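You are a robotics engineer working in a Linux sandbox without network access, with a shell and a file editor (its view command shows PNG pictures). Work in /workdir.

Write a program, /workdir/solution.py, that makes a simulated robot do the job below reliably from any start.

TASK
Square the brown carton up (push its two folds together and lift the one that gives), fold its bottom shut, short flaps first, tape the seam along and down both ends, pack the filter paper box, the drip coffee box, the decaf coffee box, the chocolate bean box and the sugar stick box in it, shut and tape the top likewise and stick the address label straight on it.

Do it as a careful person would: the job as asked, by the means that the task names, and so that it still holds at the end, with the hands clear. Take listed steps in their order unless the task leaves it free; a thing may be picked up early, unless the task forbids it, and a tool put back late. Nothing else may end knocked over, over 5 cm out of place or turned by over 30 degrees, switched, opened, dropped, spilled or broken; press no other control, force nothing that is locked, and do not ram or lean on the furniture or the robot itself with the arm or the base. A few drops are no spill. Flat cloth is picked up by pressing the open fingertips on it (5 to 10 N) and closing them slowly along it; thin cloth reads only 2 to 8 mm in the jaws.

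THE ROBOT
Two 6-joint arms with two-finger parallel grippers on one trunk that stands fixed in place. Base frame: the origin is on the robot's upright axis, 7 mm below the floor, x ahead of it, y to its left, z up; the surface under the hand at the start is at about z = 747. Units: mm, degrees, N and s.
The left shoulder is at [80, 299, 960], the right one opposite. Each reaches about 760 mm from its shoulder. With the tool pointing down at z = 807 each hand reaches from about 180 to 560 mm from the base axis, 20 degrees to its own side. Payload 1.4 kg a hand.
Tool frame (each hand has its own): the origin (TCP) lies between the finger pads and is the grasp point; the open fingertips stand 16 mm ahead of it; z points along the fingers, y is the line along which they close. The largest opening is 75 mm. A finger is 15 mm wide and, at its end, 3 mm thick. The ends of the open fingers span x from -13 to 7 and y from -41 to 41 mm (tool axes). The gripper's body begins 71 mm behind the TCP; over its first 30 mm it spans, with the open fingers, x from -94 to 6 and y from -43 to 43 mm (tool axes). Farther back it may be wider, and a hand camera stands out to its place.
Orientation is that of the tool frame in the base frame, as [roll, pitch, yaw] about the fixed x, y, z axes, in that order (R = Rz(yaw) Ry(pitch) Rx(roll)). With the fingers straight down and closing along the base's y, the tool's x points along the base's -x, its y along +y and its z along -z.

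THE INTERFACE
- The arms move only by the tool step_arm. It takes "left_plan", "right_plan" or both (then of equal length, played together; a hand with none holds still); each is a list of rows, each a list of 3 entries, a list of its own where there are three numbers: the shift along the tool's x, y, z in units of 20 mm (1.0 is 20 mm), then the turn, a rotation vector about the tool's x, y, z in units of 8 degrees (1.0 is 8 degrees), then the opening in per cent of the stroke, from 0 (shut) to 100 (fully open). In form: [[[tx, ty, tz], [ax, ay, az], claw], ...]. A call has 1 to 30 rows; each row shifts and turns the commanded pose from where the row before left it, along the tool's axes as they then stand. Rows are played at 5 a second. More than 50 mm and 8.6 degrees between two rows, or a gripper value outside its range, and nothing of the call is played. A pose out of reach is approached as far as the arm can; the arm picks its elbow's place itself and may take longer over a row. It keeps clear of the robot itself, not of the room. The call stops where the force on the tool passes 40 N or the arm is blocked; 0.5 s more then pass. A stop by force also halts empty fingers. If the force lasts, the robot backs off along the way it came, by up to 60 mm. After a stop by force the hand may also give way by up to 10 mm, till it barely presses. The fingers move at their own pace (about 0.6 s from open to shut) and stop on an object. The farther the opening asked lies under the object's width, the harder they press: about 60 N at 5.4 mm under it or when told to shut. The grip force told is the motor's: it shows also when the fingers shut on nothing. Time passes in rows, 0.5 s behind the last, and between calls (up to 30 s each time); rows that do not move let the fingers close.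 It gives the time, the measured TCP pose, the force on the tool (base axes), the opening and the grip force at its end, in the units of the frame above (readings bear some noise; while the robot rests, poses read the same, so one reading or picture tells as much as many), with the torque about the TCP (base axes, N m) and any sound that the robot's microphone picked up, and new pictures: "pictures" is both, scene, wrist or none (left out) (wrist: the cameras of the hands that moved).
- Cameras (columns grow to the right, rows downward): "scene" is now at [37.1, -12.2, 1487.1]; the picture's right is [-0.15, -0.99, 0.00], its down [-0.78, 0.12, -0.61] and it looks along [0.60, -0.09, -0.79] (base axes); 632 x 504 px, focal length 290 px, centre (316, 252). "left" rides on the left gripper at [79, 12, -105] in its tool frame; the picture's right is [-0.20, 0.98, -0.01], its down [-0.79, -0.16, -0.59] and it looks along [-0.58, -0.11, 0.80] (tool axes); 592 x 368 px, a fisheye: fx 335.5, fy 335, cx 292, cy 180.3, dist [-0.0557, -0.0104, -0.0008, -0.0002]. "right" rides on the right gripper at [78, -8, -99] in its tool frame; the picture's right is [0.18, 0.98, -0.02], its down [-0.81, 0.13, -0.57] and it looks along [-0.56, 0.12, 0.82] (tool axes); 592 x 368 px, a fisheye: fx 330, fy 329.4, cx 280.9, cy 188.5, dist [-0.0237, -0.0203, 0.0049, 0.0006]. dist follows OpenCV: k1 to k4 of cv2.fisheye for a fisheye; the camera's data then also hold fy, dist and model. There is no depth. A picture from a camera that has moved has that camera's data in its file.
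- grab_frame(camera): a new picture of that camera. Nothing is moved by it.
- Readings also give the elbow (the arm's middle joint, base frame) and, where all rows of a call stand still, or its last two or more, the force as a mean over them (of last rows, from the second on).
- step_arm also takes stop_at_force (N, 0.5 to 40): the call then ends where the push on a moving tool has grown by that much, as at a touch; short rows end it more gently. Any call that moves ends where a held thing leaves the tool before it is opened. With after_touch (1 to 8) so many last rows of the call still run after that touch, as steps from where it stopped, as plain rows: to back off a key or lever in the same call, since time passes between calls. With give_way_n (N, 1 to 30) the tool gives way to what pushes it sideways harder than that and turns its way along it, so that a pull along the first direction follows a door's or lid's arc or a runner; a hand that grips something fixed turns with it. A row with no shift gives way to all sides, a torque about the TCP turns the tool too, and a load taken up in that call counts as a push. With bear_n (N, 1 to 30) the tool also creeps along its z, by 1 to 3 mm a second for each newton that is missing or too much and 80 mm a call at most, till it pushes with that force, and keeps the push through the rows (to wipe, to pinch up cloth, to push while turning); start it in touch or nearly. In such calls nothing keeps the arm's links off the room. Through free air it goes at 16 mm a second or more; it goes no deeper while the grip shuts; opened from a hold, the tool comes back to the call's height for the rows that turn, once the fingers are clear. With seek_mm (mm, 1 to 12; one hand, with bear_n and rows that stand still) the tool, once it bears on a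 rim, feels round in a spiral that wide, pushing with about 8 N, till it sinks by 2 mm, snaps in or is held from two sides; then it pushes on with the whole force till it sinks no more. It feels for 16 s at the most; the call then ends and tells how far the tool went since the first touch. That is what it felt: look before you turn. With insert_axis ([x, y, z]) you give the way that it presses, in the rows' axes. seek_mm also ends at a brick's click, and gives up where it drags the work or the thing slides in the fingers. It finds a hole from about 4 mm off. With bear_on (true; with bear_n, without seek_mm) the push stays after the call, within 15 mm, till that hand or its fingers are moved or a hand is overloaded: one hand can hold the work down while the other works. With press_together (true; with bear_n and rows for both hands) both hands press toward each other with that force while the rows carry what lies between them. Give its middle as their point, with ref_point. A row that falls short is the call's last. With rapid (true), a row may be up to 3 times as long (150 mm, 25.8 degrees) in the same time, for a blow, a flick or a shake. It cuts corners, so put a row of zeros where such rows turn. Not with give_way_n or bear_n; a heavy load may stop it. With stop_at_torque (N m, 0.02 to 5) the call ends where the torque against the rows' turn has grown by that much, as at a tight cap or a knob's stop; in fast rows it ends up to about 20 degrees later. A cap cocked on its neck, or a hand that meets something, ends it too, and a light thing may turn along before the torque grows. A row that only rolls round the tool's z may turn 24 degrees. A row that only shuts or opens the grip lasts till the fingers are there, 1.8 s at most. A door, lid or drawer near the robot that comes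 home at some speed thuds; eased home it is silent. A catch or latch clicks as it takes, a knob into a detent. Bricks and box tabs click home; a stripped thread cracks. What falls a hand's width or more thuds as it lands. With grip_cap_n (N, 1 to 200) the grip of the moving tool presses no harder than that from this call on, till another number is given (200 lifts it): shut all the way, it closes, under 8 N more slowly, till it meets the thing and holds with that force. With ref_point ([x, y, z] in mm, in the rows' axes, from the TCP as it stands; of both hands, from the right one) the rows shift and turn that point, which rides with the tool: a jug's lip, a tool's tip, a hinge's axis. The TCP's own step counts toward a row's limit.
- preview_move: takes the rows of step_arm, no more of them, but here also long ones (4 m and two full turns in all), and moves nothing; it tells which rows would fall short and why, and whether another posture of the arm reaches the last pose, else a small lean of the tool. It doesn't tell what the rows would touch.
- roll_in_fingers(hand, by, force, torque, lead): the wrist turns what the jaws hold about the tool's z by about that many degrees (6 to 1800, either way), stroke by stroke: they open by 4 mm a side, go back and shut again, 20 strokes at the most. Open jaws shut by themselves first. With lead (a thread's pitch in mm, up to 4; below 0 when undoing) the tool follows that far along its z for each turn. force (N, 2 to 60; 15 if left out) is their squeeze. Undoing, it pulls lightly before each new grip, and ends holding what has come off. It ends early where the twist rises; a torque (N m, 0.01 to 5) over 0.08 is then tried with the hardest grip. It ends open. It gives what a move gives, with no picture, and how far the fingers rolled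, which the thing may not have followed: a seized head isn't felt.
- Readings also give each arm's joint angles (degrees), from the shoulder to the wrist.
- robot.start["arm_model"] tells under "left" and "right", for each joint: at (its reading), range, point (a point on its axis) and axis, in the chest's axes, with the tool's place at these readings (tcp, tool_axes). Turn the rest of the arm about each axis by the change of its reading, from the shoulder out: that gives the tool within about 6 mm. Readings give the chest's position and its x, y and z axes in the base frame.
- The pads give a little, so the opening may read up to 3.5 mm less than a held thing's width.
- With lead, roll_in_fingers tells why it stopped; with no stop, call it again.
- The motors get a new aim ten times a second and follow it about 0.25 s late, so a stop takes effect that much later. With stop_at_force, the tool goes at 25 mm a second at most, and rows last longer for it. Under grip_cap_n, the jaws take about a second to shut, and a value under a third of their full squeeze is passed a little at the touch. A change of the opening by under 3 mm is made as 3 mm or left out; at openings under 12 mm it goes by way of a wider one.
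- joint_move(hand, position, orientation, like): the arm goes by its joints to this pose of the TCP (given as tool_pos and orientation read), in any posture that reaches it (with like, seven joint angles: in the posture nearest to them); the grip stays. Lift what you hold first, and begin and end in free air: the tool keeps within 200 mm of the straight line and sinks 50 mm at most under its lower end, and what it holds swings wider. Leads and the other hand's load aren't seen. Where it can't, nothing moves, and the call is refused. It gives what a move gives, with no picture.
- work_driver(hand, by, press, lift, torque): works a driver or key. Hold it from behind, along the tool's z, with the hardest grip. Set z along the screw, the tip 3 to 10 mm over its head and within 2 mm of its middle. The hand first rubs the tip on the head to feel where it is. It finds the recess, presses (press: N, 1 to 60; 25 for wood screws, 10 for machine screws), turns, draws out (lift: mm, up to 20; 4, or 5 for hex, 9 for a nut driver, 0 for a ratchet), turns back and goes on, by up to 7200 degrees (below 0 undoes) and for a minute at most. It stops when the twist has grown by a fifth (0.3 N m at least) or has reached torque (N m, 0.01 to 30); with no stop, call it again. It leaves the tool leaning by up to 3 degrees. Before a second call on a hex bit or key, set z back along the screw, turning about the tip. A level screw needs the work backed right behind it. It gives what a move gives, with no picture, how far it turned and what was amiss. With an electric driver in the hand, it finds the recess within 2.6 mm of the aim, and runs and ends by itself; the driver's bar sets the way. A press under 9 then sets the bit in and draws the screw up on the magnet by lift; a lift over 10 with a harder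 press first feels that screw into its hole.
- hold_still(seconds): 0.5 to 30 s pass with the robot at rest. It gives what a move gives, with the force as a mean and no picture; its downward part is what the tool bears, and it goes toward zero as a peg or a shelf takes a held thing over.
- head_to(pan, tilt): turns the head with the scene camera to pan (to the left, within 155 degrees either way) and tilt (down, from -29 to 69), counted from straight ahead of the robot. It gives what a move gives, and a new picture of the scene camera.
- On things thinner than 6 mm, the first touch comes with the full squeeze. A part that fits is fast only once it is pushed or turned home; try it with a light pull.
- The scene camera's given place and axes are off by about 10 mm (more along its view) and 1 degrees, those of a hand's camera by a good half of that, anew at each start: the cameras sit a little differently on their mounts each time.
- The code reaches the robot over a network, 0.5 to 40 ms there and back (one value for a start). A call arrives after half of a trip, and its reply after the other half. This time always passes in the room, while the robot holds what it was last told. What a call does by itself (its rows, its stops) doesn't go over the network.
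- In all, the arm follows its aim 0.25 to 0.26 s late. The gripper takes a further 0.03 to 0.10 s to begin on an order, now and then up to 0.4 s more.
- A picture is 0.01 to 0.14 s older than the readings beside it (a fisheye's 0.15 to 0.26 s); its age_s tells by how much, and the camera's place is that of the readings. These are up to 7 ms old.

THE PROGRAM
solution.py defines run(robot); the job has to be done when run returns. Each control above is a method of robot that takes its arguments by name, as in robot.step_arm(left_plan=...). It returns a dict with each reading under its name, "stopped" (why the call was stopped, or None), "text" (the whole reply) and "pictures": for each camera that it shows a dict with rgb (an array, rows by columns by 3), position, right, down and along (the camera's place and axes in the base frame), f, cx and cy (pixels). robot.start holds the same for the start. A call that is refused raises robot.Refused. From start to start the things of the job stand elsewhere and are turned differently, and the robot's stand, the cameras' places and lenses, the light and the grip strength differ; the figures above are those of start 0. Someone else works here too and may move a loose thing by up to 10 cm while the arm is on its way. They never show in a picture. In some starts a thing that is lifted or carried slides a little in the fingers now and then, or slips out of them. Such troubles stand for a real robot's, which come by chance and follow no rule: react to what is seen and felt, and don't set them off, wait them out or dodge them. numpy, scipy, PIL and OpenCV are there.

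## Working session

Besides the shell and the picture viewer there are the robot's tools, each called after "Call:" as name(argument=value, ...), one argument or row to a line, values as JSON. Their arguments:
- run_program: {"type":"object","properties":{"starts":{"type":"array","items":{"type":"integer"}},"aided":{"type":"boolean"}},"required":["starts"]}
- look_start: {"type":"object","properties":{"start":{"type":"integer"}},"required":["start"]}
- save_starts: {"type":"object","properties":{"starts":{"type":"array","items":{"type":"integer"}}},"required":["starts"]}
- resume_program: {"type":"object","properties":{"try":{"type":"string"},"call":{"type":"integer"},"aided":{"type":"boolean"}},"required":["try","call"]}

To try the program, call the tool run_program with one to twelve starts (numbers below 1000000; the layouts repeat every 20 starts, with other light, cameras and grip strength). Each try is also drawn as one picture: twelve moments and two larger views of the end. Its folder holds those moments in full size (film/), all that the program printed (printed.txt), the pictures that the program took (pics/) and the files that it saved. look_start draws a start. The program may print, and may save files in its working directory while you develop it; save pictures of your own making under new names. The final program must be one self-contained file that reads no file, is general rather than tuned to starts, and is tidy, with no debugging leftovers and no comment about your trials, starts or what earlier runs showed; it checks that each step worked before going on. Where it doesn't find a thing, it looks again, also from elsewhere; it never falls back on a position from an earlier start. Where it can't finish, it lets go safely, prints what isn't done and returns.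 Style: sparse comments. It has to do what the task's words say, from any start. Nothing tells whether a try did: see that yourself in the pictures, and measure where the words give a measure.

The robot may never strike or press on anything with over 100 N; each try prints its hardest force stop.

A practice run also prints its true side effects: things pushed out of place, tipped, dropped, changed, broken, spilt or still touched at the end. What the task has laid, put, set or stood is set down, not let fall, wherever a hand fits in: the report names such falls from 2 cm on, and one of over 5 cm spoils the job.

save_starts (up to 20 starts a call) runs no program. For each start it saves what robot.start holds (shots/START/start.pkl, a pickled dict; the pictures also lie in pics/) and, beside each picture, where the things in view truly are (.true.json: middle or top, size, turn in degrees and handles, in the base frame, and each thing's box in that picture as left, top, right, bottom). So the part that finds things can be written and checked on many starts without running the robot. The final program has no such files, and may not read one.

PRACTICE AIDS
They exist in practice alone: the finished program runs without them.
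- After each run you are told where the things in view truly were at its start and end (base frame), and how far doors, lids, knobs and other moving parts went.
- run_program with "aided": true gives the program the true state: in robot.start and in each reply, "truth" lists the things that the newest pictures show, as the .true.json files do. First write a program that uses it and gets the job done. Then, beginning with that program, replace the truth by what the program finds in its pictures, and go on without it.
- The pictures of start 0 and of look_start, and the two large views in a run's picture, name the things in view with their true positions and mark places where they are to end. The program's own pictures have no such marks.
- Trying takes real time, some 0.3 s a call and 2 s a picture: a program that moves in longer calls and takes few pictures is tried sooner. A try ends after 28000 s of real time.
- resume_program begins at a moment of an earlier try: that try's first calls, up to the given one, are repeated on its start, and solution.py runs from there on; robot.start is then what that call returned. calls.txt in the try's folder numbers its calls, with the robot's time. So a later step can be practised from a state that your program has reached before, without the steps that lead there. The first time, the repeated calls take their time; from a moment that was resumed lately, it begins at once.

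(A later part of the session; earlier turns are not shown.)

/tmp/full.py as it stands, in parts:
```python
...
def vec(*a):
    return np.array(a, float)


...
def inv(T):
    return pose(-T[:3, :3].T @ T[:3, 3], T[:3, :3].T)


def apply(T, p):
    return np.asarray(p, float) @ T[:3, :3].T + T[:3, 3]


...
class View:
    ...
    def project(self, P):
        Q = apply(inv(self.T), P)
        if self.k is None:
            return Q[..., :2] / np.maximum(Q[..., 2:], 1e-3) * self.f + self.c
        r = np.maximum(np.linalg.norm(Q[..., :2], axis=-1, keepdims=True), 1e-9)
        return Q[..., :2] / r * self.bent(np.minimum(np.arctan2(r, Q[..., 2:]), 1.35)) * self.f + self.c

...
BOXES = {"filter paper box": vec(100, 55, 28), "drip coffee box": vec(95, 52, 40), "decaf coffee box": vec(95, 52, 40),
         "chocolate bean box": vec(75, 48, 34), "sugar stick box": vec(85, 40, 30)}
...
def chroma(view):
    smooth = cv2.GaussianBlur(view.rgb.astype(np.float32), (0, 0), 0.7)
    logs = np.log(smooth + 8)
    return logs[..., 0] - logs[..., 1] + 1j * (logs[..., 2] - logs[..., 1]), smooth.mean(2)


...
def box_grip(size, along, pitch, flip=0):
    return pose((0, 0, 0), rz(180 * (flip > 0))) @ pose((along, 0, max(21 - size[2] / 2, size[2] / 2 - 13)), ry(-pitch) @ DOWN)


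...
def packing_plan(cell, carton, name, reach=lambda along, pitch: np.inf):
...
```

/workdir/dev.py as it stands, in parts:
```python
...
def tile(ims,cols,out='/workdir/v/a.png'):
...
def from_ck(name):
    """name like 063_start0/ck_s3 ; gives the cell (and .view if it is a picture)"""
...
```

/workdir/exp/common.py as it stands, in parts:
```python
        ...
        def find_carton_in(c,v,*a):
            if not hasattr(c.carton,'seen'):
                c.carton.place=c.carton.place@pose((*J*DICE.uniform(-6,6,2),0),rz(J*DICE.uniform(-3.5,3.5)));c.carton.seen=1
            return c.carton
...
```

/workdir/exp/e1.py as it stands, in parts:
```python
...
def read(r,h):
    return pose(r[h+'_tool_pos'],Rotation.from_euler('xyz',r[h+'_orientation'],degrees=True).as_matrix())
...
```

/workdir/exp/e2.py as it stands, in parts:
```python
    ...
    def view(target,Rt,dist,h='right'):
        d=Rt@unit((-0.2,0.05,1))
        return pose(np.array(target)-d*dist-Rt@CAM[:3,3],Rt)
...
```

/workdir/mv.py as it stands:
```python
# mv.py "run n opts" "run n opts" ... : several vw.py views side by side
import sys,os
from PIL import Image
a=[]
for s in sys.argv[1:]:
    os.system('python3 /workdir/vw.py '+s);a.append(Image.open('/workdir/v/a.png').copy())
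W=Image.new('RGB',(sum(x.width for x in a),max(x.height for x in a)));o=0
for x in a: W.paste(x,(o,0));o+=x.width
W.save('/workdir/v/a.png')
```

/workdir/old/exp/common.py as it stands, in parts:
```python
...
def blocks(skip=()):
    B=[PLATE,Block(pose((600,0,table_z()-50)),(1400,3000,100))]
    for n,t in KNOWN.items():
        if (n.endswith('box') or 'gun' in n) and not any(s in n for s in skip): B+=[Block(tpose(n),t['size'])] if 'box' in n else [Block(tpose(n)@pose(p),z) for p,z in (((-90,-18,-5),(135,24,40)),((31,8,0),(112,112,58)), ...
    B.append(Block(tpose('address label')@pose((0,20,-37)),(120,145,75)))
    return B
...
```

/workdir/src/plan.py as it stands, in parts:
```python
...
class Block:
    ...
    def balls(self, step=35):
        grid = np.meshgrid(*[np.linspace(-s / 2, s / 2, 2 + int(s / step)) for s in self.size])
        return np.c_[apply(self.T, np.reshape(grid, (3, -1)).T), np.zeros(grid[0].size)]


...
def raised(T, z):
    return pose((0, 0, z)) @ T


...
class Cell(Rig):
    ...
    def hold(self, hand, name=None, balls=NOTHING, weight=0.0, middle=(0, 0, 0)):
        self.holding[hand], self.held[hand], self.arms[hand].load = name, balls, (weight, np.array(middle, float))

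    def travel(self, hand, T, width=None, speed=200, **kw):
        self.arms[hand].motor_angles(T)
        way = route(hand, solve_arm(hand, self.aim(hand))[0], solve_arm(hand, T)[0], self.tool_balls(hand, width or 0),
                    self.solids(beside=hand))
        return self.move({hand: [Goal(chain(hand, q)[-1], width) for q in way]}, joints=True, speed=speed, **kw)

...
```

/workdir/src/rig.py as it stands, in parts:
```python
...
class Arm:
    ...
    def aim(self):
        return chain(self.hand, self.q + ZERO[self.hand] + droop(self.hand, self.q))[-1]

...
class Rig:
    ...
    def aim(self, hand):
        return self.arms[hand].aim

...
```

```bash
cd /workdir && cat src/boxes.py; sed -n 80,230p src/plan.py
```

```text
# Across, along and above the table, in the carton: one at its left end, two side by side at its right, two on top.
SLOTS = dict(zip(BOXES, ((0, 53, 7), (-15, -55, 7), (17, -55, 7), (0, 45, 35), (14, -50, 47))))
SQUEEZE = dict(zip(BOXES, (11, 20, 20, 20, 20)))
WEIGHTS = dict(zip(BOXES, (0.5, 2, 2, 1.5, 1.2)))


def box_grip(size, along, pitch, flip=0):
    return pose((0, 0, 0), rz(180 * (flip > 0))) @ pose((along, 0, max(21 - size[2] / 2, size[2] / 2 - 13)), ry(-pitch) @ DOWN)


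def packed_block(carton, name):
    x, y, z = SLOTS[name]
    return Block(carton.place @ pose((-48 if name == "drip coffee box" else x, y, z + BOXES[name][2] / 2), rz(90)), BOXES[name])


def way_in(carton, name, roll, side_mid, shift, lean_mid, lean_top):
    """Poses of a box from above the carton down to its slot."""
    (x, y, z), size = SLOTS[name], BOXES[name]
    z += size[2] / 2 + size[1] / 2 * abs(math.sin(math.radians(roll)))
    top = HIGH + FLAP + 28 + size[2] / 2
    marks, keys = (z + 15, (z + top) / 2, top), np.transpose([(x, y, roll), (side_mid, y + shift, lean_mid), (0, y + shift, lean_top)])
    steps = [[np.interp(h, marks, key) for key in keys] + [h] for h in np.r_[np.linspace(top, z + 15, 7), z]]
    return [carton.place @ pose((x, y, h), ry(-lean) @ rz(-90)) for x, y, lean, h in steps]


def packing_plan(cell, carton, name, reach=lambda along, pitch: np.inf):
    size, balls = BOXES[name], hand_balls(BOXES[name][1] + 4)
    packed = [packed_block(carton, n) for n in list(BOXES)[:list(BOXES).index(name)]]
    solids, shaft = Solids(carton.shaft() + packed + cell.blocks["table"]), Solids(carton.shaft())
    corners = Block(np.eye(4), size).balls(200)

    def score(v):
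        value, grip = reach(*v[:2]), box_grip(size, *v[:2])
        for B, slack, mouth in zip(way_in(carton, name, *v[2:])[::-1], (6, 6, 4, 2, 0, 0, 0, 0), (9, 9, 6, 3, 0, -3, -3, 0)):
            if value > -40:
                value = min(value, ease("left", B @ grip, balls, solids) + slack, shaft.room(moved(B, corners)) + mouth)
        return value - abs(v[2]) / 8 - abs(v[0]) * WEIGHTS[name] / 30

    x, end = SLOTS[name][0], size[0] / 2 - 11
    seeds = [(along, pitch, 0, x / 2, -SLOTS[name][1] / 7, 0, 10) for along, pitch in ((10, 42), (-25, 15), (end, -6))]
    value, v = search(score, (-end, -25, -16, -30, -15, -15, -15), (end, 48, 16, 30, 15, 15, 30), 14, 100, seeds)
    return value, v[:2], way_in(carton, name, *v[2:])


def canted(B, roll):
    """A box tipped on one long edge, as it is held when the hand leans to the side."""
    return B @ pose((0, 0, 30 * abs(math.sin(math.radians(roll)))), rx(roll))


def grasp_ease(cell, hand, name, more=()):
    """A measure of how well the hand gets at this box when it lies at B."""
    size, solids = cell.blocks[name][0].size, Solids(cell.solids(name, "table").blocks + list(more))
    balls = hand_balls(size[1] + 18)

    def measure(B, along, pitch, flip, roll=0):
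        T = canted(B, roll) @ box_grip(size, along, pitch, flip)
        value = ease(hand, T, balls, solids)
        return (value if value < -100 else min(value, ease(hand, raised(T, 50), balls, solids))) - abs(roll) / 4

    return measure


GRASPS = (-26, -25, -1, -12), (26, 48, 1, 12)


def best_grasp(measure, B):
    return search(lambda v: measure(B, *v), *GRASPS, 12, 80)


def take_box(cell, hand, name, along, pitch, flip, roll=0):
    B, size = cell.blocks[name][0].T, cell.blocks[name][0].size
    grip = box_grip(size, along, pitch, flip)
    cell.travel(hand, raised(canted(B, roll) @ grip, 50), size[1] + 20)
    cell.settle(hand)
    T = cell.taken_at = canted(confirm_box(cell, hand, name), roll) @ grip
    cell.move({hand: [raised(T, 40), raised(T, 2)]}, speed=50)
    cell.dry_width = size[1]
    cell.grip(hand, 0, grip_cap_n=SQUEEZE[name])
    if abs(cell.opening(hand) - size[1]) > 5:
        let_go(cell, hand, size[1] + 20)
        raise Trouble("the %s hand missed the %s" % (hand, name))
    del cell.blocks[name]
    cell.hold(hand, name, Block(inv(grip), size).balls(), WEIGHTS[name], inv(grip)[:3, 3])
    cell.go(hand, raised(T, 50), speed=60)
    bstate(cell, name, cell.at(hand) @ inv(grip), hand)


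def let_go(cell, hand, width):
    cell.hold(hand)
    cell.grip(hand, width)
    cell.go(hand, raised(cell.aim(hand), 50), speed=80, grip_cap_n=200)


def put_back(cell, hand):
    cell.travel(hand, raised(cell.taken_at, 50), speed=150)
    cell.go(hand, cell.taken_at, speed=40, dwell=1)
    let_go(cell, hand, cell.opening(hand) + 18)


def shift_box(cell, name, zone):
    """Sets a box down clear of the zone, where the left hand can take it as packing needs."""
    B, size, plans = cell.blocks[name][0].T, cell.blocks[name][0].size, []
    carton = Carton(spot(cell, *BENCH), 3)
    grasp, later = packing_plan(cell, carton, name)[1], grasp_ease(cell, "left", name, [carton.block])
    others, zone = cell.solids(name, "table"), Solids(zone)

    def place(v):
        return raised(spot(cell, *v[-3:]), size[2] / 2)

    def fit(v):
        outline = Block(place(v), size).balls(25)
        return min(others.room(outline) - 15, zone.room(outline) + 8, (cell.inland(outline).min() - 5) / 3, later(place(v), *grasp, 0))

    spots = [(x, y, yaw) for x in range(240, 640, 50) for y in range(280, 640, 50) for yaw in range(-100, 101, 25)]
    spots = sorted(spots, key=fit)[-40:]
    for hand in HANDS:
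        measure = grasp_ease(cell, hand, name)

        def score(v):
            value = measure(B, *v[:4])
            return value if value < -100 else min(value + 6, measure(place(v), *v[:2], *v[4:6]), fit(v))

        value, first = best_grasp(measure, B)
        if value > -3:
            seeds = [np.r_[first, flip, 0, s] for s in spots for flip in (-1, 1)]
            plans.append(search(score, GRASPS[0] + (-1, -8, 200, 150, -130), GRASPS[1] + (1, 8, 660, 640, 130), 14, 0, seeds) + (hand,))
    value, v, hand = max(plans, key=lambda plan: plan[0], default=(-1, None, None))
    if value < 3:
        return False
    note('shift', name, hand, round(value), v.round())
    take_box(cell, hand, name, *v[:4])
    T = canted(place(v), v[5]) @ box_grip(size, *v[:2], v[4])
    cell.travel(hand, raised(T, 50), speed=150)
    cell.go(hand, T, speed=40, dwell=1)
    let_go(cell, hand, size[1] + 18)
    cell.blocks[name] = [Block(place(v), size)]
    bstate(cell, name, place(v))
    return True


def pushed(block, point, normal, length):
    """Where a box slides to when a smooth finger pushes square onto its side at this point."""
    B, spread = block.T, np.sum(block.size[:2] ** 2) / 4.5
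    finger, step = apply(B, point), -length / 8 * B[:3, :3] @ normal
    for i in range(8):
        n = B[:3, :3] @ normal
        lever = np.cross(finger + i * step - B[:3, 3], n)[2]
        turn = step @ n / (spread + lever ** 2)
        B = pose(B[:3, 3] + turn * spread * n, rz(math.degrees(turn * lever)) @ B[:3, :3])
        yield B


def fetch_box(cell, name):
    """Hooks a box that is out of reach, or hemmed in, and draws it to a better place."""
    block, fist = cell.blocks[name][0], hand_balls(0)
    outline, own = Block(np.eye(4), block.size).balls(25), Solids([block])
    solids, others = cell.solids(name), cell.solids(name, "table")
    tight, bearing = min(10, others.room(moved(block.T, outline)) - 2), math.degrees(math.atan2(*(block.T[:3, 3] - foot("left"))[1::-1]))

    def worth(B):
        way = B[:2, 3] - foot("left")[:2]
        far, reach = np.linalg.norm(way), min(545 + 140 * abs(unit(way) @ B[:2, 0]), 665)
        return -max(far - reach, 260 - far, 0) - max(far - 640, 0) + 2 * min(others.room(moved(B, outline)) - 25, 0)

    def stroke(v):
        face, R = rz(90 * int(v[0])), rz(bearing) @ slant(*v[2:])
        point = face @ (np.abs(face.T @ block.size) * (0.5, 0.6 * (v[0] % 1 - 0.5), 0.5))
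        touch = tip(apply(block.T, point) - 12 * R[:, 2] / R[2, 2], R)
        return [pose(s * block.T[:3, :3] @ face[:, 0]) @ touch for s in (24, 4 - v[1])], list(pushed(block, point, face[:, 0], v[1]))

    def score(v):
        (first, last), places = stroke(v)
        clear = min([0, own.room(moved(first, fist)) - 4]
                    + [ease("left", raised(T, z), fist, solids) - 2 for T in (first, last) for z in (0, 30)])
        if clear < -90:
            return 10 * clear
        clear = min([clear, cell.inland(moved(places[-1], outline)).min() - 10] + [others.room(moved(B, outline)) - tight for B in places])
        return 10 * clear + worth(places[-1]) - v[1] / 10 - v[3] / 20 - max(gap(block.T, places[-1])[1] - 25, 0)

    seeds = list(itertools.product(np.arange(0.25, 4, 0.5), [30], (-20, 0, 20), (20, 45, 58), (-90, 90)))
    value, v = search(score, (0, 5, -50, 5, -125), (3.999, 60, 50, 66, 125), samples=200, seeds=seeds)
    (first, last), places = stroke(v)
    note('fetch', name, round(worth(block.T)), round(value), v.round(1), places[-1][:2, 3].round(), round(heading(places[-1])))
    if value < worth(block.T) + 3:
        return False
    cell.travel("left", raised(first, 30), 0)
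    cell.settle("left")
    confirm_box(cell, "left", name)
    back = blend(last, first, 12 / (20 + v[1]))
    cell.move({"left": [first, Goal(last, push=WEIGHTS[name] * unit(last[:3, 3] - first[:3, 3]) / 2), back, raised(back, 35)]}, speed=40)
    cell.blocks[name] = [Block(places[-1], block.size)]
    bstate(cell, name, places[-1])
    return True


def clear_boxes(cell, zone, urgent=None):
    """Moves the boxes out of the zone, and those that the standing carton would put out of reach."""
    standing = [Carton(spot(cell, *BENCH), 3).block]

    def in_the_way(name, zone):
        return Solids(zone).room(cell.blocks[name][0].balls(25)) < -8

    def awkward(name):
        return best_grasp(grasp_ease(cell, "left", name, standing), cell.blocks[name][0].T)[0] < 3

    for _ in range(16):
        see_boxes(cell)
        waiting = sorted((n for n in BOXES if in_the_way(n, zone) or awkward(n)), key=lambda n: cell.blocks[n][0].T[0, 3])
        stuck = [n for n in waiting if not urgent or in_the_way(n, urgent)]
        if not any(shift_box(cell, n, zone) for n in waiting) and not any(fetch_box(cell, n) for n in stuck):
            break
    note('left', [(n[:5], in_the_way(n, zone)) for n in waiting])


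def backstop(cell, y, beside):
    """The right fist against the carton's near wall, clear of the left hand at these poses, and the pose before it."""
    fist, solids, body = hand_balls(0), cell.solids("carton"), Solids([cell.carton.block])

    def poses(v):
        return [cell.carton.place @ tip((-WIDE / 2 - off, y, 60), slant(*v)) for off in (3, 28)]

    def score(v):
        apart = [cell.apart({"left": Goal(L), "right": Goal(poses(v)[0])}) for L in beside]
        return min(10 * body.room(moved(poses(v)[0], fist[8:])), *apart, *(ease("right", T, fist, solids) for T in poses(v)))

    value, v = search(score, (10, 40, -180), (70, 85, 180), 25, 60)
    note('stop', round(value), v)
    return poses(v)


def shove_box(cell, name):
    """Pushes a packed box against the near wall, to make room beside it, while the other hand keeps the carton from sliding."""
    carton, (x, y, z), size = cell.carton, SLOTS[name], BOXES[name]
    fist, solids = hand_balls(0), Solids(carton.shaft())
    first, last = x + size[1] / 2 + 16, size[1] + BOARD + 3 - WIDE / 2

    def way(v):
        marks = (first, z + size[2] + 14, 3), (first, z + 18, 3), (last, z + 14, -v[1]), (last + 12, z + size[2] + 14, -v[1] / 2)
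        return [carton.place @ tip((a, y + v[2], h), ry(-lean) @ rz(-90) @ ry(-v[0]) @ DOWN) for a, h, lean in marks]

    value, v = search(lambda v: min([12] + [ease("left", T, fist, solids) for T in way(v)]) - abs(v[2]) / 2 - abs(v[1] - 10) / 4,
                      (0, 0, -5), (50, 14, 15), 11.5, 60)
    note('shove', round(value), v)
    over, down, home, back = way(v)
    stop, before = backstop(cell, y, (over, home))
    cell.travel("right", before, 0)
    cell.go("right", stop, speed=40)
    cell.move({"left": [over, down]}, speed=40)
    show(cell, 'down'); bstate(cell, name, carton.place)
    across = carton.place[:3, 0]
    for force in (2.5, 4, 5.5):
        cell.move({"left": Goal(home, push=-force * across), "right": Goal(stop, push=(force - 1) * across)}, speed=40, dwell=2)
        show(cell, 'shoved'); bstate(cell, name, carton.place)
        if across @ (cell.at("left") - home - cell.at("right") + stop)[:3, 3] < 4:
            break
    cell.move({"left": [home, back], "right": stop}, speed=40)
    cell.go("right", before, speed=60)
    cell.rest("right")


def pack_box(cell, name):
    best = packing_plan(cell, cell.carton, name)[0]
    for _ in range(3):
        see_boxes(cell)
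        B, measure = cell.blocks[name][0].T, grasp_ease(cell, "left", name)
        value, grasp, way = packing_plan(cell, cell.carton, name, lambda *g: 2 + max(measure(B, *g, flip) for flip in (-1, 1)))
        note('pack', name, round(best), grasp, round(value))
        if value > min(best - 2.5, 7) or not (shift_box(cell, name, []) or fetch_box(cell, name)):
            break
    take_box(cell, "left", name, *grasp, max((-1, 1), key=lambda flip: measure(B, *grasp, flip)))
    way = [B @ box_grip(BOXES[name], *grasp) for B in way]
    cell.travel("left", way[0], speed=150)
    cell.settle("left")
    confirm_carton(cell)
    cell.move({"left": way[1:]}, speed=50, dwell=1)
    show(cell, 'in', 'left')
    if cell.at("left")[2, 3] > way[-1][2, 3] + 12:
        cell.move({"left": way[-2::-1]}, speed=70)
        raise Trouble("the %s does not go down into its place" % name)
    cell.hold("left")
    cell.packed.append(name)
    cell.grip("left", BOXES[name][1] + 8)
    if name == "drip coffee box":
        cell.move({"left": way[-2:-5:-1]}, speed=70)
        cell.grip("left", 0, grip_cap_n=200)
        bstate(cell, name, cell.carton.place)
        shove_box(cell, name)
        way = way[:-2]
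    cell.move({"left": way[-2::-1]}, speed=70, grip_cap_n=200)
    bstate(cell, name, cell.carton.place)
    """The best score within the bounds, and where: random samples, then hill climbing from the best."""
    dice = np.random.default_rng(0)
    low, high = np.array(low, float), np.array(high, float)
    starts = [np.array(s, float) for s in seeds] + list(dice.uniform(low, high, (samples, len(low))))
    found = []
    for best, v in sorted(((score(v), v) for v in starts), key=lambda o: -o[0])[:4]:
        for step in 0.15 * np.geomspace(1, 0.05, 40 * len(low)):
            if best >= enough:
                return best, v
            u = np.clip(v + dice.normal(0, step * (high - low)) * (dice.random(len(low)) < 0.6), low, high)
            value = score(u)
            if value > best:
                best, v = value, u
        found.append((best, v))
    return max(found, key=lambda o: o[0])


def best_of(options, score, enough):
    """The first option that scores enough, else the best one."""
    tried = []
    for option in options:
        tried.append((score(option), option))
        if tried[-1][0] >= enough:
            break
    return max(tried, key=lambda o: o[0])[1]


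def route(hand, a, b, tool_balls, solids, margin=25):
    """Joint-space way from a to b that keeps clear; near its ends it may be as tight as they are."""
    ends = [(chain(hand, q)[-1], solids.room(arm_balls(hand, q, tool_balls)) - 2) for q in (a, b)]
    weights = vec(1.3, 1.3, 1, 0.8, 0.7, 0.6)

    def free(p, q):
        n = 2 + int(np.abs((q - p) * weights).max() / 2.5)
        for s in sorted(np.linspace(0, 1, n), key=lambda s: abs(s - 0.5)):
            T = chain(hand, p + s * (q - p))[-1]
            need = min([margin] + [c + 0.15 * np.dot(gap(T, E), (1, 2)) for E, c in ends])
            balls = arm_balls(hand, p + s * (q - p), tool_balls, whole=True)
            if solids.room(balls[:-3]) < need or Solids([], balls[-6:]).room(balls[:len(tool_balls)]) < 0:
                return False
        return True

    if free(a, b):
        return [b]
    dice = np.random.default_rng(0)
    low, high = np.maximum(LIMITS[:, 0], (-70, -45, 30, -80, 0, -118)) + 4, LIMITS[:, 1] - 4
    trees = [[[a]], [[b]]]
    for attempt in range(900):
        near, far = trees[attempt % 2], trees[1 - attempt % 2]
        stem = near[dice.integers(len(near)) if attempt > 20 else 0]
        q = stem[-1] + dice.choice((0.3, 1, 1)) * (dice.uniform(0, 0.5) * (far[0][0] - stem[-1])
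                                                   + dice.normal((0, -6, -4, 0, 0, 0), 12))
        if dice.random() < 0.35:
            q = solve_arm(hand, raised(chain(hand, stem[-1])[-1] @ nudge(dice.normal(0, 6, 6)), dice.uniform(10, 150)))[0]
        q = np.clip(q, low, high)
        if not free(stem[-1], q):
            continue
        near.append(stem + [q])
        for twig in sorted(far, key=lambda t: np.linalg.norm((t[-1] - q) * weights))[:2]:
            if free(q, twig[-1]):
                way = (near[-1] + twig[::-1])[::-1 if attempt % 2 else 1]
                short, i = [], 0
                while i < len(way) - 1:
                    i = next(j for j in range(len(way) - 1, i, -1) if j == i + 1 or free(way[i], way[j]))
                    short.append(way[i])
                return short
    if margin > 5:
        return route(hand, a, b, tool_balls, solids, margin / 2.3)
    raise Trouble("the %s arm finds no free way" % hand)


def tip(p, R):
    """The tool pose that has the fingertips at p."""
    return pose(p, R) @ pose((0, 0, -16))


def raised(T, z):
    return pose((0, 0, z)) @ T


def slant(bearing, tilt, spin):
    """Tool axes: fingers down, the camera turned by spin from the robot's side, then tipped toward a bearing."""
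    return rz(bearing) @ ry(-tilt) @ rz(spin - bearing) @ DOWN


def heading(T):
    return math.degrees(math.atan2(T[1, 0], T[0, 0]))


class Cell(Rig):
    """The robot among the things that it knows of."""

    def __init__(self, robot):
        super().__init__(robot)
        self.table, self.edges = None, None
        self.blocks = {"trunk": TRUNK}
        self.held = {h: NOTHING for h in HANDS}
        self.holding = {h: None for h in HANDS}
        self.flat = self.carton = self.card_light = self.gun_home = self.label = None
        self.gun_grip = self.label_grip = self.taken_at = self.doubted = None
        self.packed, self.taped, self.loosened, self.label_laid = [], [False, False], False, False

    def solids(self, *skip, beside=None):
        blocks = [b for name, group in self.blocks.items() if name not in skip for b in group]
        if beside is None:
            return Solids(blocks)
        h = other(beside)
        balls = arm_balls(h, solve_arm(h, self.at(h))[0], self.tool_balls(h), whole=True)
        told = moved(FOOTING[beside], self.told_balls(h, Goal(self.aim(h), push=self.arms[h].push[:3])))
        return Solids(blocks, np.vstack([balls + (0, 0, 0, 8), told + (0, 0, 0, 15)]))

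    def told_balls(self, hand, goal):
        """Where the robot's own guard against collisions takes the arm to be."""
        return moved(inv(FOOTING[hand]), arm_balls(hand, self.arms[hand].strained(goal), PALM, whole=True))

    def apart(self, stage, balls=PALM):
        """The room between the two arms at these goals."""
        left, right = (arm_balls(h, solve_arm(h, stage[h].T)[0], balls, whole=True) for h in HANDS)
        told = [self.told_balls(h, stage[h]) for h in HANDS]
        return min(1.5 * Solids([], left).room(right), Solids([], told[0]).room(told[1]) - 25)

    def inland(self, points):
        """How far these points lie inside the table's edges."""
        return -(points[..., :2] @ self.edges[:, :2].T + self.edges[:, 2]).max(-1)

    def tool_balls(self, hand, width=0):
        return np.vstack([hand_balls(max(self.opening(hand), width)), self.held[hand]])

    def hold(self, hand, name=None, balls=NOTHING, weight=0.0, middle=(0, 0, 0)):
        self.holding[hand], self.held[hand], self.arms[hand].load = name, balls, (weight, np.array(middle, float))

    def travel(self, hand, T, width=None, speed=200, **kw):
        self.arms[hand].motor_angles(T)
        way = route(hand, solve_arm(hand, self.aim(hand))[0], solve_arm(hand, T)[0], self.tool_balls(hand, width or 0),
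                    self.solids(beside=hand))
        return self.move({hand: [Goal(chain(hand, q)[-1], width) for q in way]}, joints=True, speed=speed, **kw)

    def rest(self, *hands):
        for h in hands or HANDS:
            T = chain(h, vec(*PARK))[-1]
            if not self.holding[h] and gap(T, self.aim(h))[0] > 15:
                self.travel(h, T)
                if gap(self.at(h), T)[0] > 9:
                    note('  RESYNC', h, gap(self.at(h), T))
                    self.resync(h)
```

```bash
cd /workdir && python3 vw.py 079_start19 from=490; python3 vw.py 079_start233 from=545; grep -B3 -A2 "left the tool;" runs/078_start8/log.txt runs/078_start16/log.txt runs/075_start4/log.txt -h | cut -c1-150 | grep -v TROUBLE;  python3 mv.py "079_start19 498 c=600,300,780 z=1.7" "079_start19 514 c=600,300,780 z=1.7" "079_start233 568 c=600,300,780 z=1.7"
```

```text
496 497 502l 514 515 516 517 518 519
548 549 554l 564 565 570l
shift filter paper box left 10 [-13.  40.  -1.   7.  -1.  -0. 512. 389. 109.]
  hover [9. 0.] -2 0.82
    filte [ -3.  -6. -47.] -1 tilt 3 
  !call 125 stopped in row 2 (left hand): the held thing left the tool; the commanded pose is now the 
shift filter paper box left 10 [ -4.  48.  -0.   1.  -1.  -4. 514. 387. 105.]
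  hover [ 8. -0.] -1 0.82
--
pack filter paper box 6 [39.  -8.4] 6
  hover [ 1. -1.] 1 1.0
    filte [-2.  1. -1.] 1 tilt 0 
  !call 471 stopped in row 10 (left hand): the held thing left the tool; the commanded pose is now the
carton@478 3 [468. 132.] 0 off [0. 0.] 0 shear 0 [6. 6.] err [3. 4.] 0 tilt 90
pack filter paper box 6 [39.  -8.4] 6
--
> -126 -48 4 10 12 d 0.0 0.7 -0.8 f 14 p 8.0 r 0
> -126 -48 4 9 9 d 0.0 -0.5 -0.4 f 18 p 8.0 r 0
> -126 -48 3 7 7 d 0.0 -1.7 0.2 f 23 p 8.0 r 0
  !call 373 stopped in row 6 (right hand): the held thing left the tool; the commanded pose is now the
  held [-1.8  1.3 -0.8  1.1  0.2  0.9] 0.75
  held [ 7.8  1.9 -0.8  1.   0.  -0.2] 0.25
--
pack filter paper box 7 [39.  -8.6] 7
  hover 0.0 0.95
    filte [ 2. -1.  1.] 0 tilt 1 
  !call 454 stopped in row 6 (left hand): the held thing left the tool; the commanded pose is now the 
carton@461 3 [467. 133.] -2 off [-0. -0.] 0 shear 0 [7. 5.] err [3. 5.] 0 tilt 90
pack filter paper box 7 [39.  -8.6] 7
```

View /workdir/v/a.png

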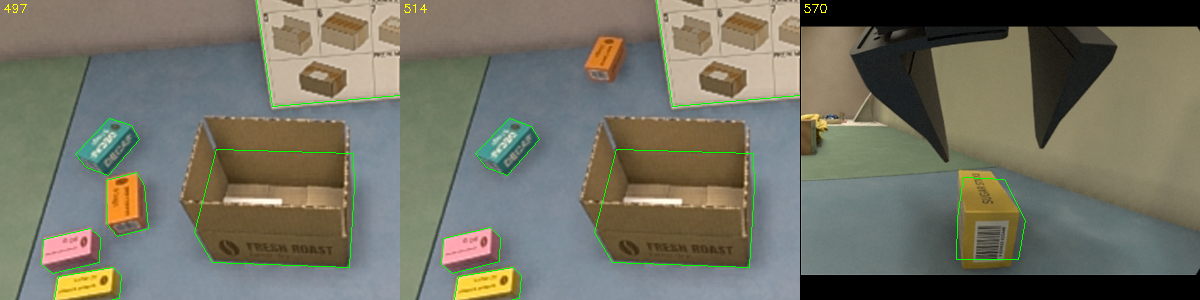

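```bash
cd /workdir && cat dev.py | head -40; cat > /tmp/b1.py <<'E'
exec(open('/workdir/dev.py').read())
for ck,name,g,row in (('079_start19/ck_v502','drip coffee box',(12.3,39.1),18),('079_start233/ck_v554','sugar stick box',(11.3,40.1),17)):
    c=from_ck(ck);size=BOXES[name];B=c.blocks[name][0].T
    T=c.aim('left');print(name,B[:3,3].round(),T[:3,3].round(),T[:3,2].round(2))
    grip=inv(raised(B,50))@T
    del c.blocks[name];c.hold('left',name,Block(inv(grip),size).balls(),2,inv(grip)[:3,3])
    c.last=dict(c.last,left_opening=size[1])
    way=packing_plan(c,c.carton,name)[2];G=way[0]@box_grip(size,*g)
    def play(paths,**k):
        P=paths['left'];print(len(P))
        for i,(T,_,_) in enumerate(P):
            if i%3==2: print(i+1,T[:3,3].round(),T[:3,2].round(2))
    c.play=play;c.travel('left',G,speed=150)
E
python3 /tmp/b1.py
```

```text
import sys,pickle,json,glob,os
for f in open('/workdir/src/ORDER').read().split():
    exec(open(f'/workdir/src/{f}.py').read())
from PIL import Image
np.set_printoptions(precision=2,suppress=True,linewidth=200)
def load(png):
    d=json.load(open(png[:-4]+'.json'));d['rgb']=np.array(Image.open(png).convert('RGB'));return View(d)
def tile(ims,cols,out='/workdir/v/a.png'):
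    h=max(i.shape[0] for i in ims);w=max(i.shape[1] for i in ims)
    cols=min(cols,len(ims))
    W=np.zeros((h*((len(ims)+cols-1)//cols),w*cols,3),np.uint8)
    for k,i in enumerate(ims):
        if i.ndim==2:i=np.dstack([i]*3)
        W[(k//cols)*h:(k//cols)*h+i.shape[0],(k%cols)*w:(k%cols)*w+i.shape[1]]=i
    Image.fromarray(W).save(out)

def note(*a): print(*a)
class FakeRobot:
    def __init__(s,n): s.start=pickle.load(open(f'/workdir/shots/{n}/start.pkl','rb'))
def load_views(f):
    out=[]
    for d in pickle.load(open(f,'rb')):
        v=View.__new__(View);v.__dict__.update(d);out.append(v)
    return out
def true_things(s):
    return {t['name']:t for c in ('scene','left','right') for t in json.load(open(f'/workdir/shots/{s}/pics/000_{c}.true.json'))['things']}

def ortho(v,F,xr,yr,z,s=3,grid=20):
    X,Y=np.meshgrid(np.arange(xr[0],xr[1],1/s),np.arange(yr[1],yr[0],-1/s))
    P=apply(F,np.dstack([X,Y,np.full_like(X,z)]))
    uv=v.project(P).astype(np.float32)
    im=cv2.remap(v.rgb,uv[...,0],uv[...,1],cv2.INTER_CUBIC)
    im=(255*(im/255.)**0.7).astype(np.uint8)
    if grid:
        for x in range(-(-xr[0]//grid)*grid,xr[1],grid):
            cv2.putText(im,str(x),(int((x-xr[0])*s)-10,10),0,0.35,(255,255,0))
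            for y in range(-(-yr[0]//grid)*grid,yr[1],grid):
                cv2.circle(im,(int((x-xr[0])*s),int((yr[1]-y)*s)),1,(0,255,0),-1)
                cv2.putText(im,str(y),(0,int((yr[1]-y)*s)+4),0,0.35,(255,255,0))
    return im
drip coffee box [490. 412. 770.] [502. 416. 826.] [ 0.6  0.2 -0.8]
30
3 [545. 396. 881.] [ 0.7  0.1 -0.7]
6 [580. 372. 942.] [ 0.8 -0.  -0.6]
9 [ 604.  343. 1009.] [ 0.8 -0.1 -0.5]
12 [ 617.  311. 1079.] [ 0.9 -0.3 -0.4]
15 [ 617.  277. 1152.] [ 0.9 -0.4 -0.3]
18 [ 605.  236. 1181.] [ 0.8 -0.5 -0.3]
21 [ 583.  185. 1126.] [ 0.7 -0.6 -0.4]
24 [ 550.  138. 1074.] [ 0.6 -0.6 -0.5]
27 [ 506.   99. 1025.] [ 0.4 -0.7 -0.6]
30 [455.  70. 981.] [ 0.2 -0.6 -0.7]
sugar stick box [288. 530. 757.] [299. 530. 813.] [ 0.6  0.  -0.8]
34
3 [363. 545. 859.] [ 0.7 -0.  -0.7]
6 [426. 542. 913.] [ 0.8 -0.1 -0.6]
9 [483. 524. 972.] [ 0.8 -0.2 -0.5]
12 [ 530.  490. 1036.] [ 0.8 -0.3 -0.5]
15 [ 565.  444. 1102.] [ 0.8 -0.4 -0.4]
18 [ 585.  389. 1169.] [ 0.8 -0.5 -0.3]
21 [ 591.  319. 1127.] [ 0.7 -0.6 -0.4]
24 [ 583.  248. 1086.] [ 0.6 -0.7 -0.5]
27 [ 561.  180. 1047.] [ 0.4 -0.7 -0.6]
30 [ 526.  119. 1011.] [ 0.2 -0.7 -0.7]
33 [481.  67. 978.] [ 0.1 -0.7 -0.7]
```

```bash
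cd /workdir && cat > /tmp/a4.py <<'E'
exec(open('/workdir/dev.py').read());from_ck('');vnote=lambda *a:None
import re
ims=[]
for s in (6,220,222,234):
  L=open(f'runs/079_start{s}/log.txt').read()
  for n in re.findall(r'carton@(\d+)[^\n]*\nTROUBLE the tape does not cover',L)[:3]:
    c=from_ck(f'079_start{s}/ck_v{n}');view=c.view;rim=find_carton_in(c,view).rim
    at = view.project(apply(rim, np.array([[(x, y, 0) for y in range(-108, 109, 6)] for x in (0, -50, 50)])))
    d = cv2.remap(np.abs(chroma(view)[0] - view.white[0]).astype(np.float32), at.astype(np.float32), None, cv2.INTER_LINEAR)
    r=d[0]/np.median(d[1:]);print(s,n,r[:6].round(1),r[6:-4].min().round(1),r[-4:].round(1))
    P=view.project(apply(rim,vec(0,-20,-25)));z=2.2
    im=cv2.warpAffine((255*(view.rgb/255.)**0.7).astype(np.uint8),np.array([[z,0,140-z*P[0]],[0,z,100-z*P[1]]]),(280,200),flags=cv2.INTER_CUBIC);ims.append(im)
tile(ims,4)
E
python3 /tmp/a4.py
```

```text
6 762 [0.8 0.9 1.  1.5 2.6 2.8] 2.7 [2.9 2.9 2.9 2.8]
220 363 [0.8 1.  1.1 1.6 2.7 2.8] 2.7 [2.9 3.  2.9 2.8]
222 979 [0.6 0.9 1.  1.5 2.5 2.9] 2.8 [3.  3.  3.  2.8]
222 1081 [0.7 0.9 1.  1.4 2.6 2.9] 2.8 [3.  3.  3.  2.8]
222 1203 [0.7 0.9 1.  1.4 2.5 2.9] 2.9 [3.  3.  3.  2.9]
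234 730 [0.6 0.9 1.  1.4 2.7 3. ] 3.0 [3.3 3.2 3.2 3. ]
234 856 [0.7 0.9 1.  1.4 2.8 2.9] 3.1 [3.2 3.2 3.2 3. ]
234 973 [0.7 0.9 1.  1.4 2.7 3.1] 3.0 [3.1 3.2 3.3 3.1]
```

View /workdir/v/a.png

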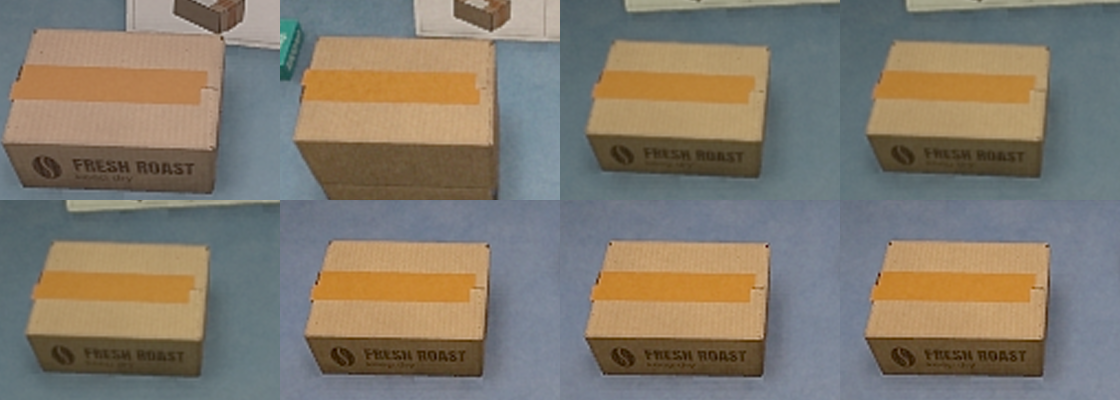

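```bash
cd /workdir && for s in 1 3 4 5 6 8 9 10 12 18; do for st in 5 9; do ./tl 078 $s $st | grep -o '92,12.*' | sed -E 's/\|92,20[^|]*\|100,20[^|]*\|132,16[^|]*//; s/\|132,-45[^|]*//' | head -1 | sed "s/^/$s /"; done; done
```

```text
1 92,12*:0 0 0 f-3 r12|132,-12:4 -3 2 f0 r12|126,-14*:-1 1 3 f-10 r13 x2|126,-32*:0 3 3 f-10 r14 x3|126,-50*:0 3 0 f-10 r15|SNAP
1 92,12*:-2 -5 0 f-3 r11 x4|132,-12:5 2 -3 f0 r11 x2|126,-14*:0 -1 -5 f-4 r12 x2|126,-32*:1 1 2 f-4 r13|126,-50*:-1 1 1 f-3 r14|SNAP
3 92,12*:-2 4 0 f-3 r11|132,-12:1 1 1 f0 r11|126,-14*:-1 1 -1 f-11 r12 x2|126,-32*:0 2 4 f-11 r13|126,-50*:0 2 4 f-11 r14|SNAP
3 92,12*:-4 -1 0 f-4 r12 x3|132,-12:2 0 2 f0 r12|126,-14*:0 -1 -5 f-7 r13 x2|126,-32*:0 1 5 f-7 r14|126,-50*:0 1 5 f-6 r15|SNAP
4 92,12*:2 0 0 f-2 r11|132,-12:4 0 4 f0 r12 x2|126,-14*:-1 0 -3 f-10 r13 x2|126,-32*:0 2 4 f-11 r14|126,-50*:0 2 4 f-11 r15|SNAP
4 92,12*:-3 -1 0 f-5 r12|132,-12:4 2 5 f0 r12 x2|126,-14*:0 -1 -2 f-7 r13 x2|126,-32*:0 2 4 f-8 r14|126,-50*:0 2 6 f-7 r15|SNAP
5 92,12*:0 0 0 f-3 r12|132,-12:3 -1 2 f0 r12 x2|126,-14*:0 2 0 f-10 r13 x2|126,-32*:0 4 6 f-10 r14 x2|126,-50*:0 3 4 f-10 r15|SNAP
6 92,12*:2 -2 0 f-5 r11|132,-12:1 1 -5 f0 r11|126,-14*:0 0 -4 f-9 r12 x2|126,-32*:0 1 4 f-9 r13|126,-50*:0 2 1 f-9 r14|SNAP
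6 92,12*:6 6 0 f-4 r11|132,-12:0 0 1 f0 r11|126,-14*:-1 0 -2 f-5 r12 x2|126,-32*:1 3 7 f-5 r13|126,-50*:0 2 3 f-4 r14|SNAP
8 92,12*:-2 0 0 f-2 r12|132,-12:3 -1 -3 f0 r12|126,-14*:0 2 -3 f-9 r13 x2|126,-32*:0 3 4 f-9 r14 x2|126,-50*:0 4 5 f-9 r15|SNAP
8 92,12*:7 5 0 f-2 r12 x3|132,-12:1 0 -4 f0 r12|126,-14*:-1 -2 -4 f0 r13|126,-32*:1 2 1 f-1 r14|126,-50*:0 2 1 f-1 r15|SNAP
9 92,12*:1 1 0 f-3 r11|132,-12:2 -1 1 f0 r11 x2|126,-14*:0 3 -1 f-11 r12 x2|126,-32*:0 4 6 f-11 r13|126,-50*:0 4 5 f-11 r14 x2|SNAP
9 92,12*:0 2 0 f-4 r16|132,-12:3 2 -3 f0 r16|126,-14*:0 0 -4 f-4 r17 x2|126,-32*:0 4 5 f-4 r18|126,-50*:0 4 6 f-4 r18|SNAP
10 92,12*:6 1 0 f-5 r12 x4|92,20:0 3 7 f0 r12|SNAP|100,20:-1 2 5 f0 r12|132,16:-1 2 5 f0 r12|132,-12:-2 2 4 f0 r12|126,-14*:-18 -4 13 f-11 r13 x2|the tape gun's roller has lost i
12 92,12*:-7 -2 0 f-4 r11 x3|132,-12:5 4 0 f0 r11|126,-14*:0 5 -2 f-9 r13 x2|126,-32*:0 4 7 f-8 r14|126,-50*:0 4 6 f-9 r14 x2|SNAP
12 92,12*:-4 -6 0 f-4 r10 x3|132,-12:4 0 2 f0 r10|126,-14*:0 -3 -3 f-7 r11 x2|126,-32*:0 0 6 f-7 r12|126,-50*:0 1 6 f-7 r13|SNAP
18 92,12*:1 -3 0 f2 r13|132,-12:0 1 -2 f0 r13|126,-14*:0 0 -4 f-1 r14 x3|126,-32*:0 2 4 f0 r15 x2|126,-50*:0 1 5 f0 r16|SNAP
18 92,12*:-2 3 0 f-4 r11|132,-12:2 1 -3 f0 r11|126,-14*:0 1 -4 f-7 r12 x2|126,-32*:0 3 6 f-7 r13|126,-50*:0 4 5 f-7 r14|SNAP
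```

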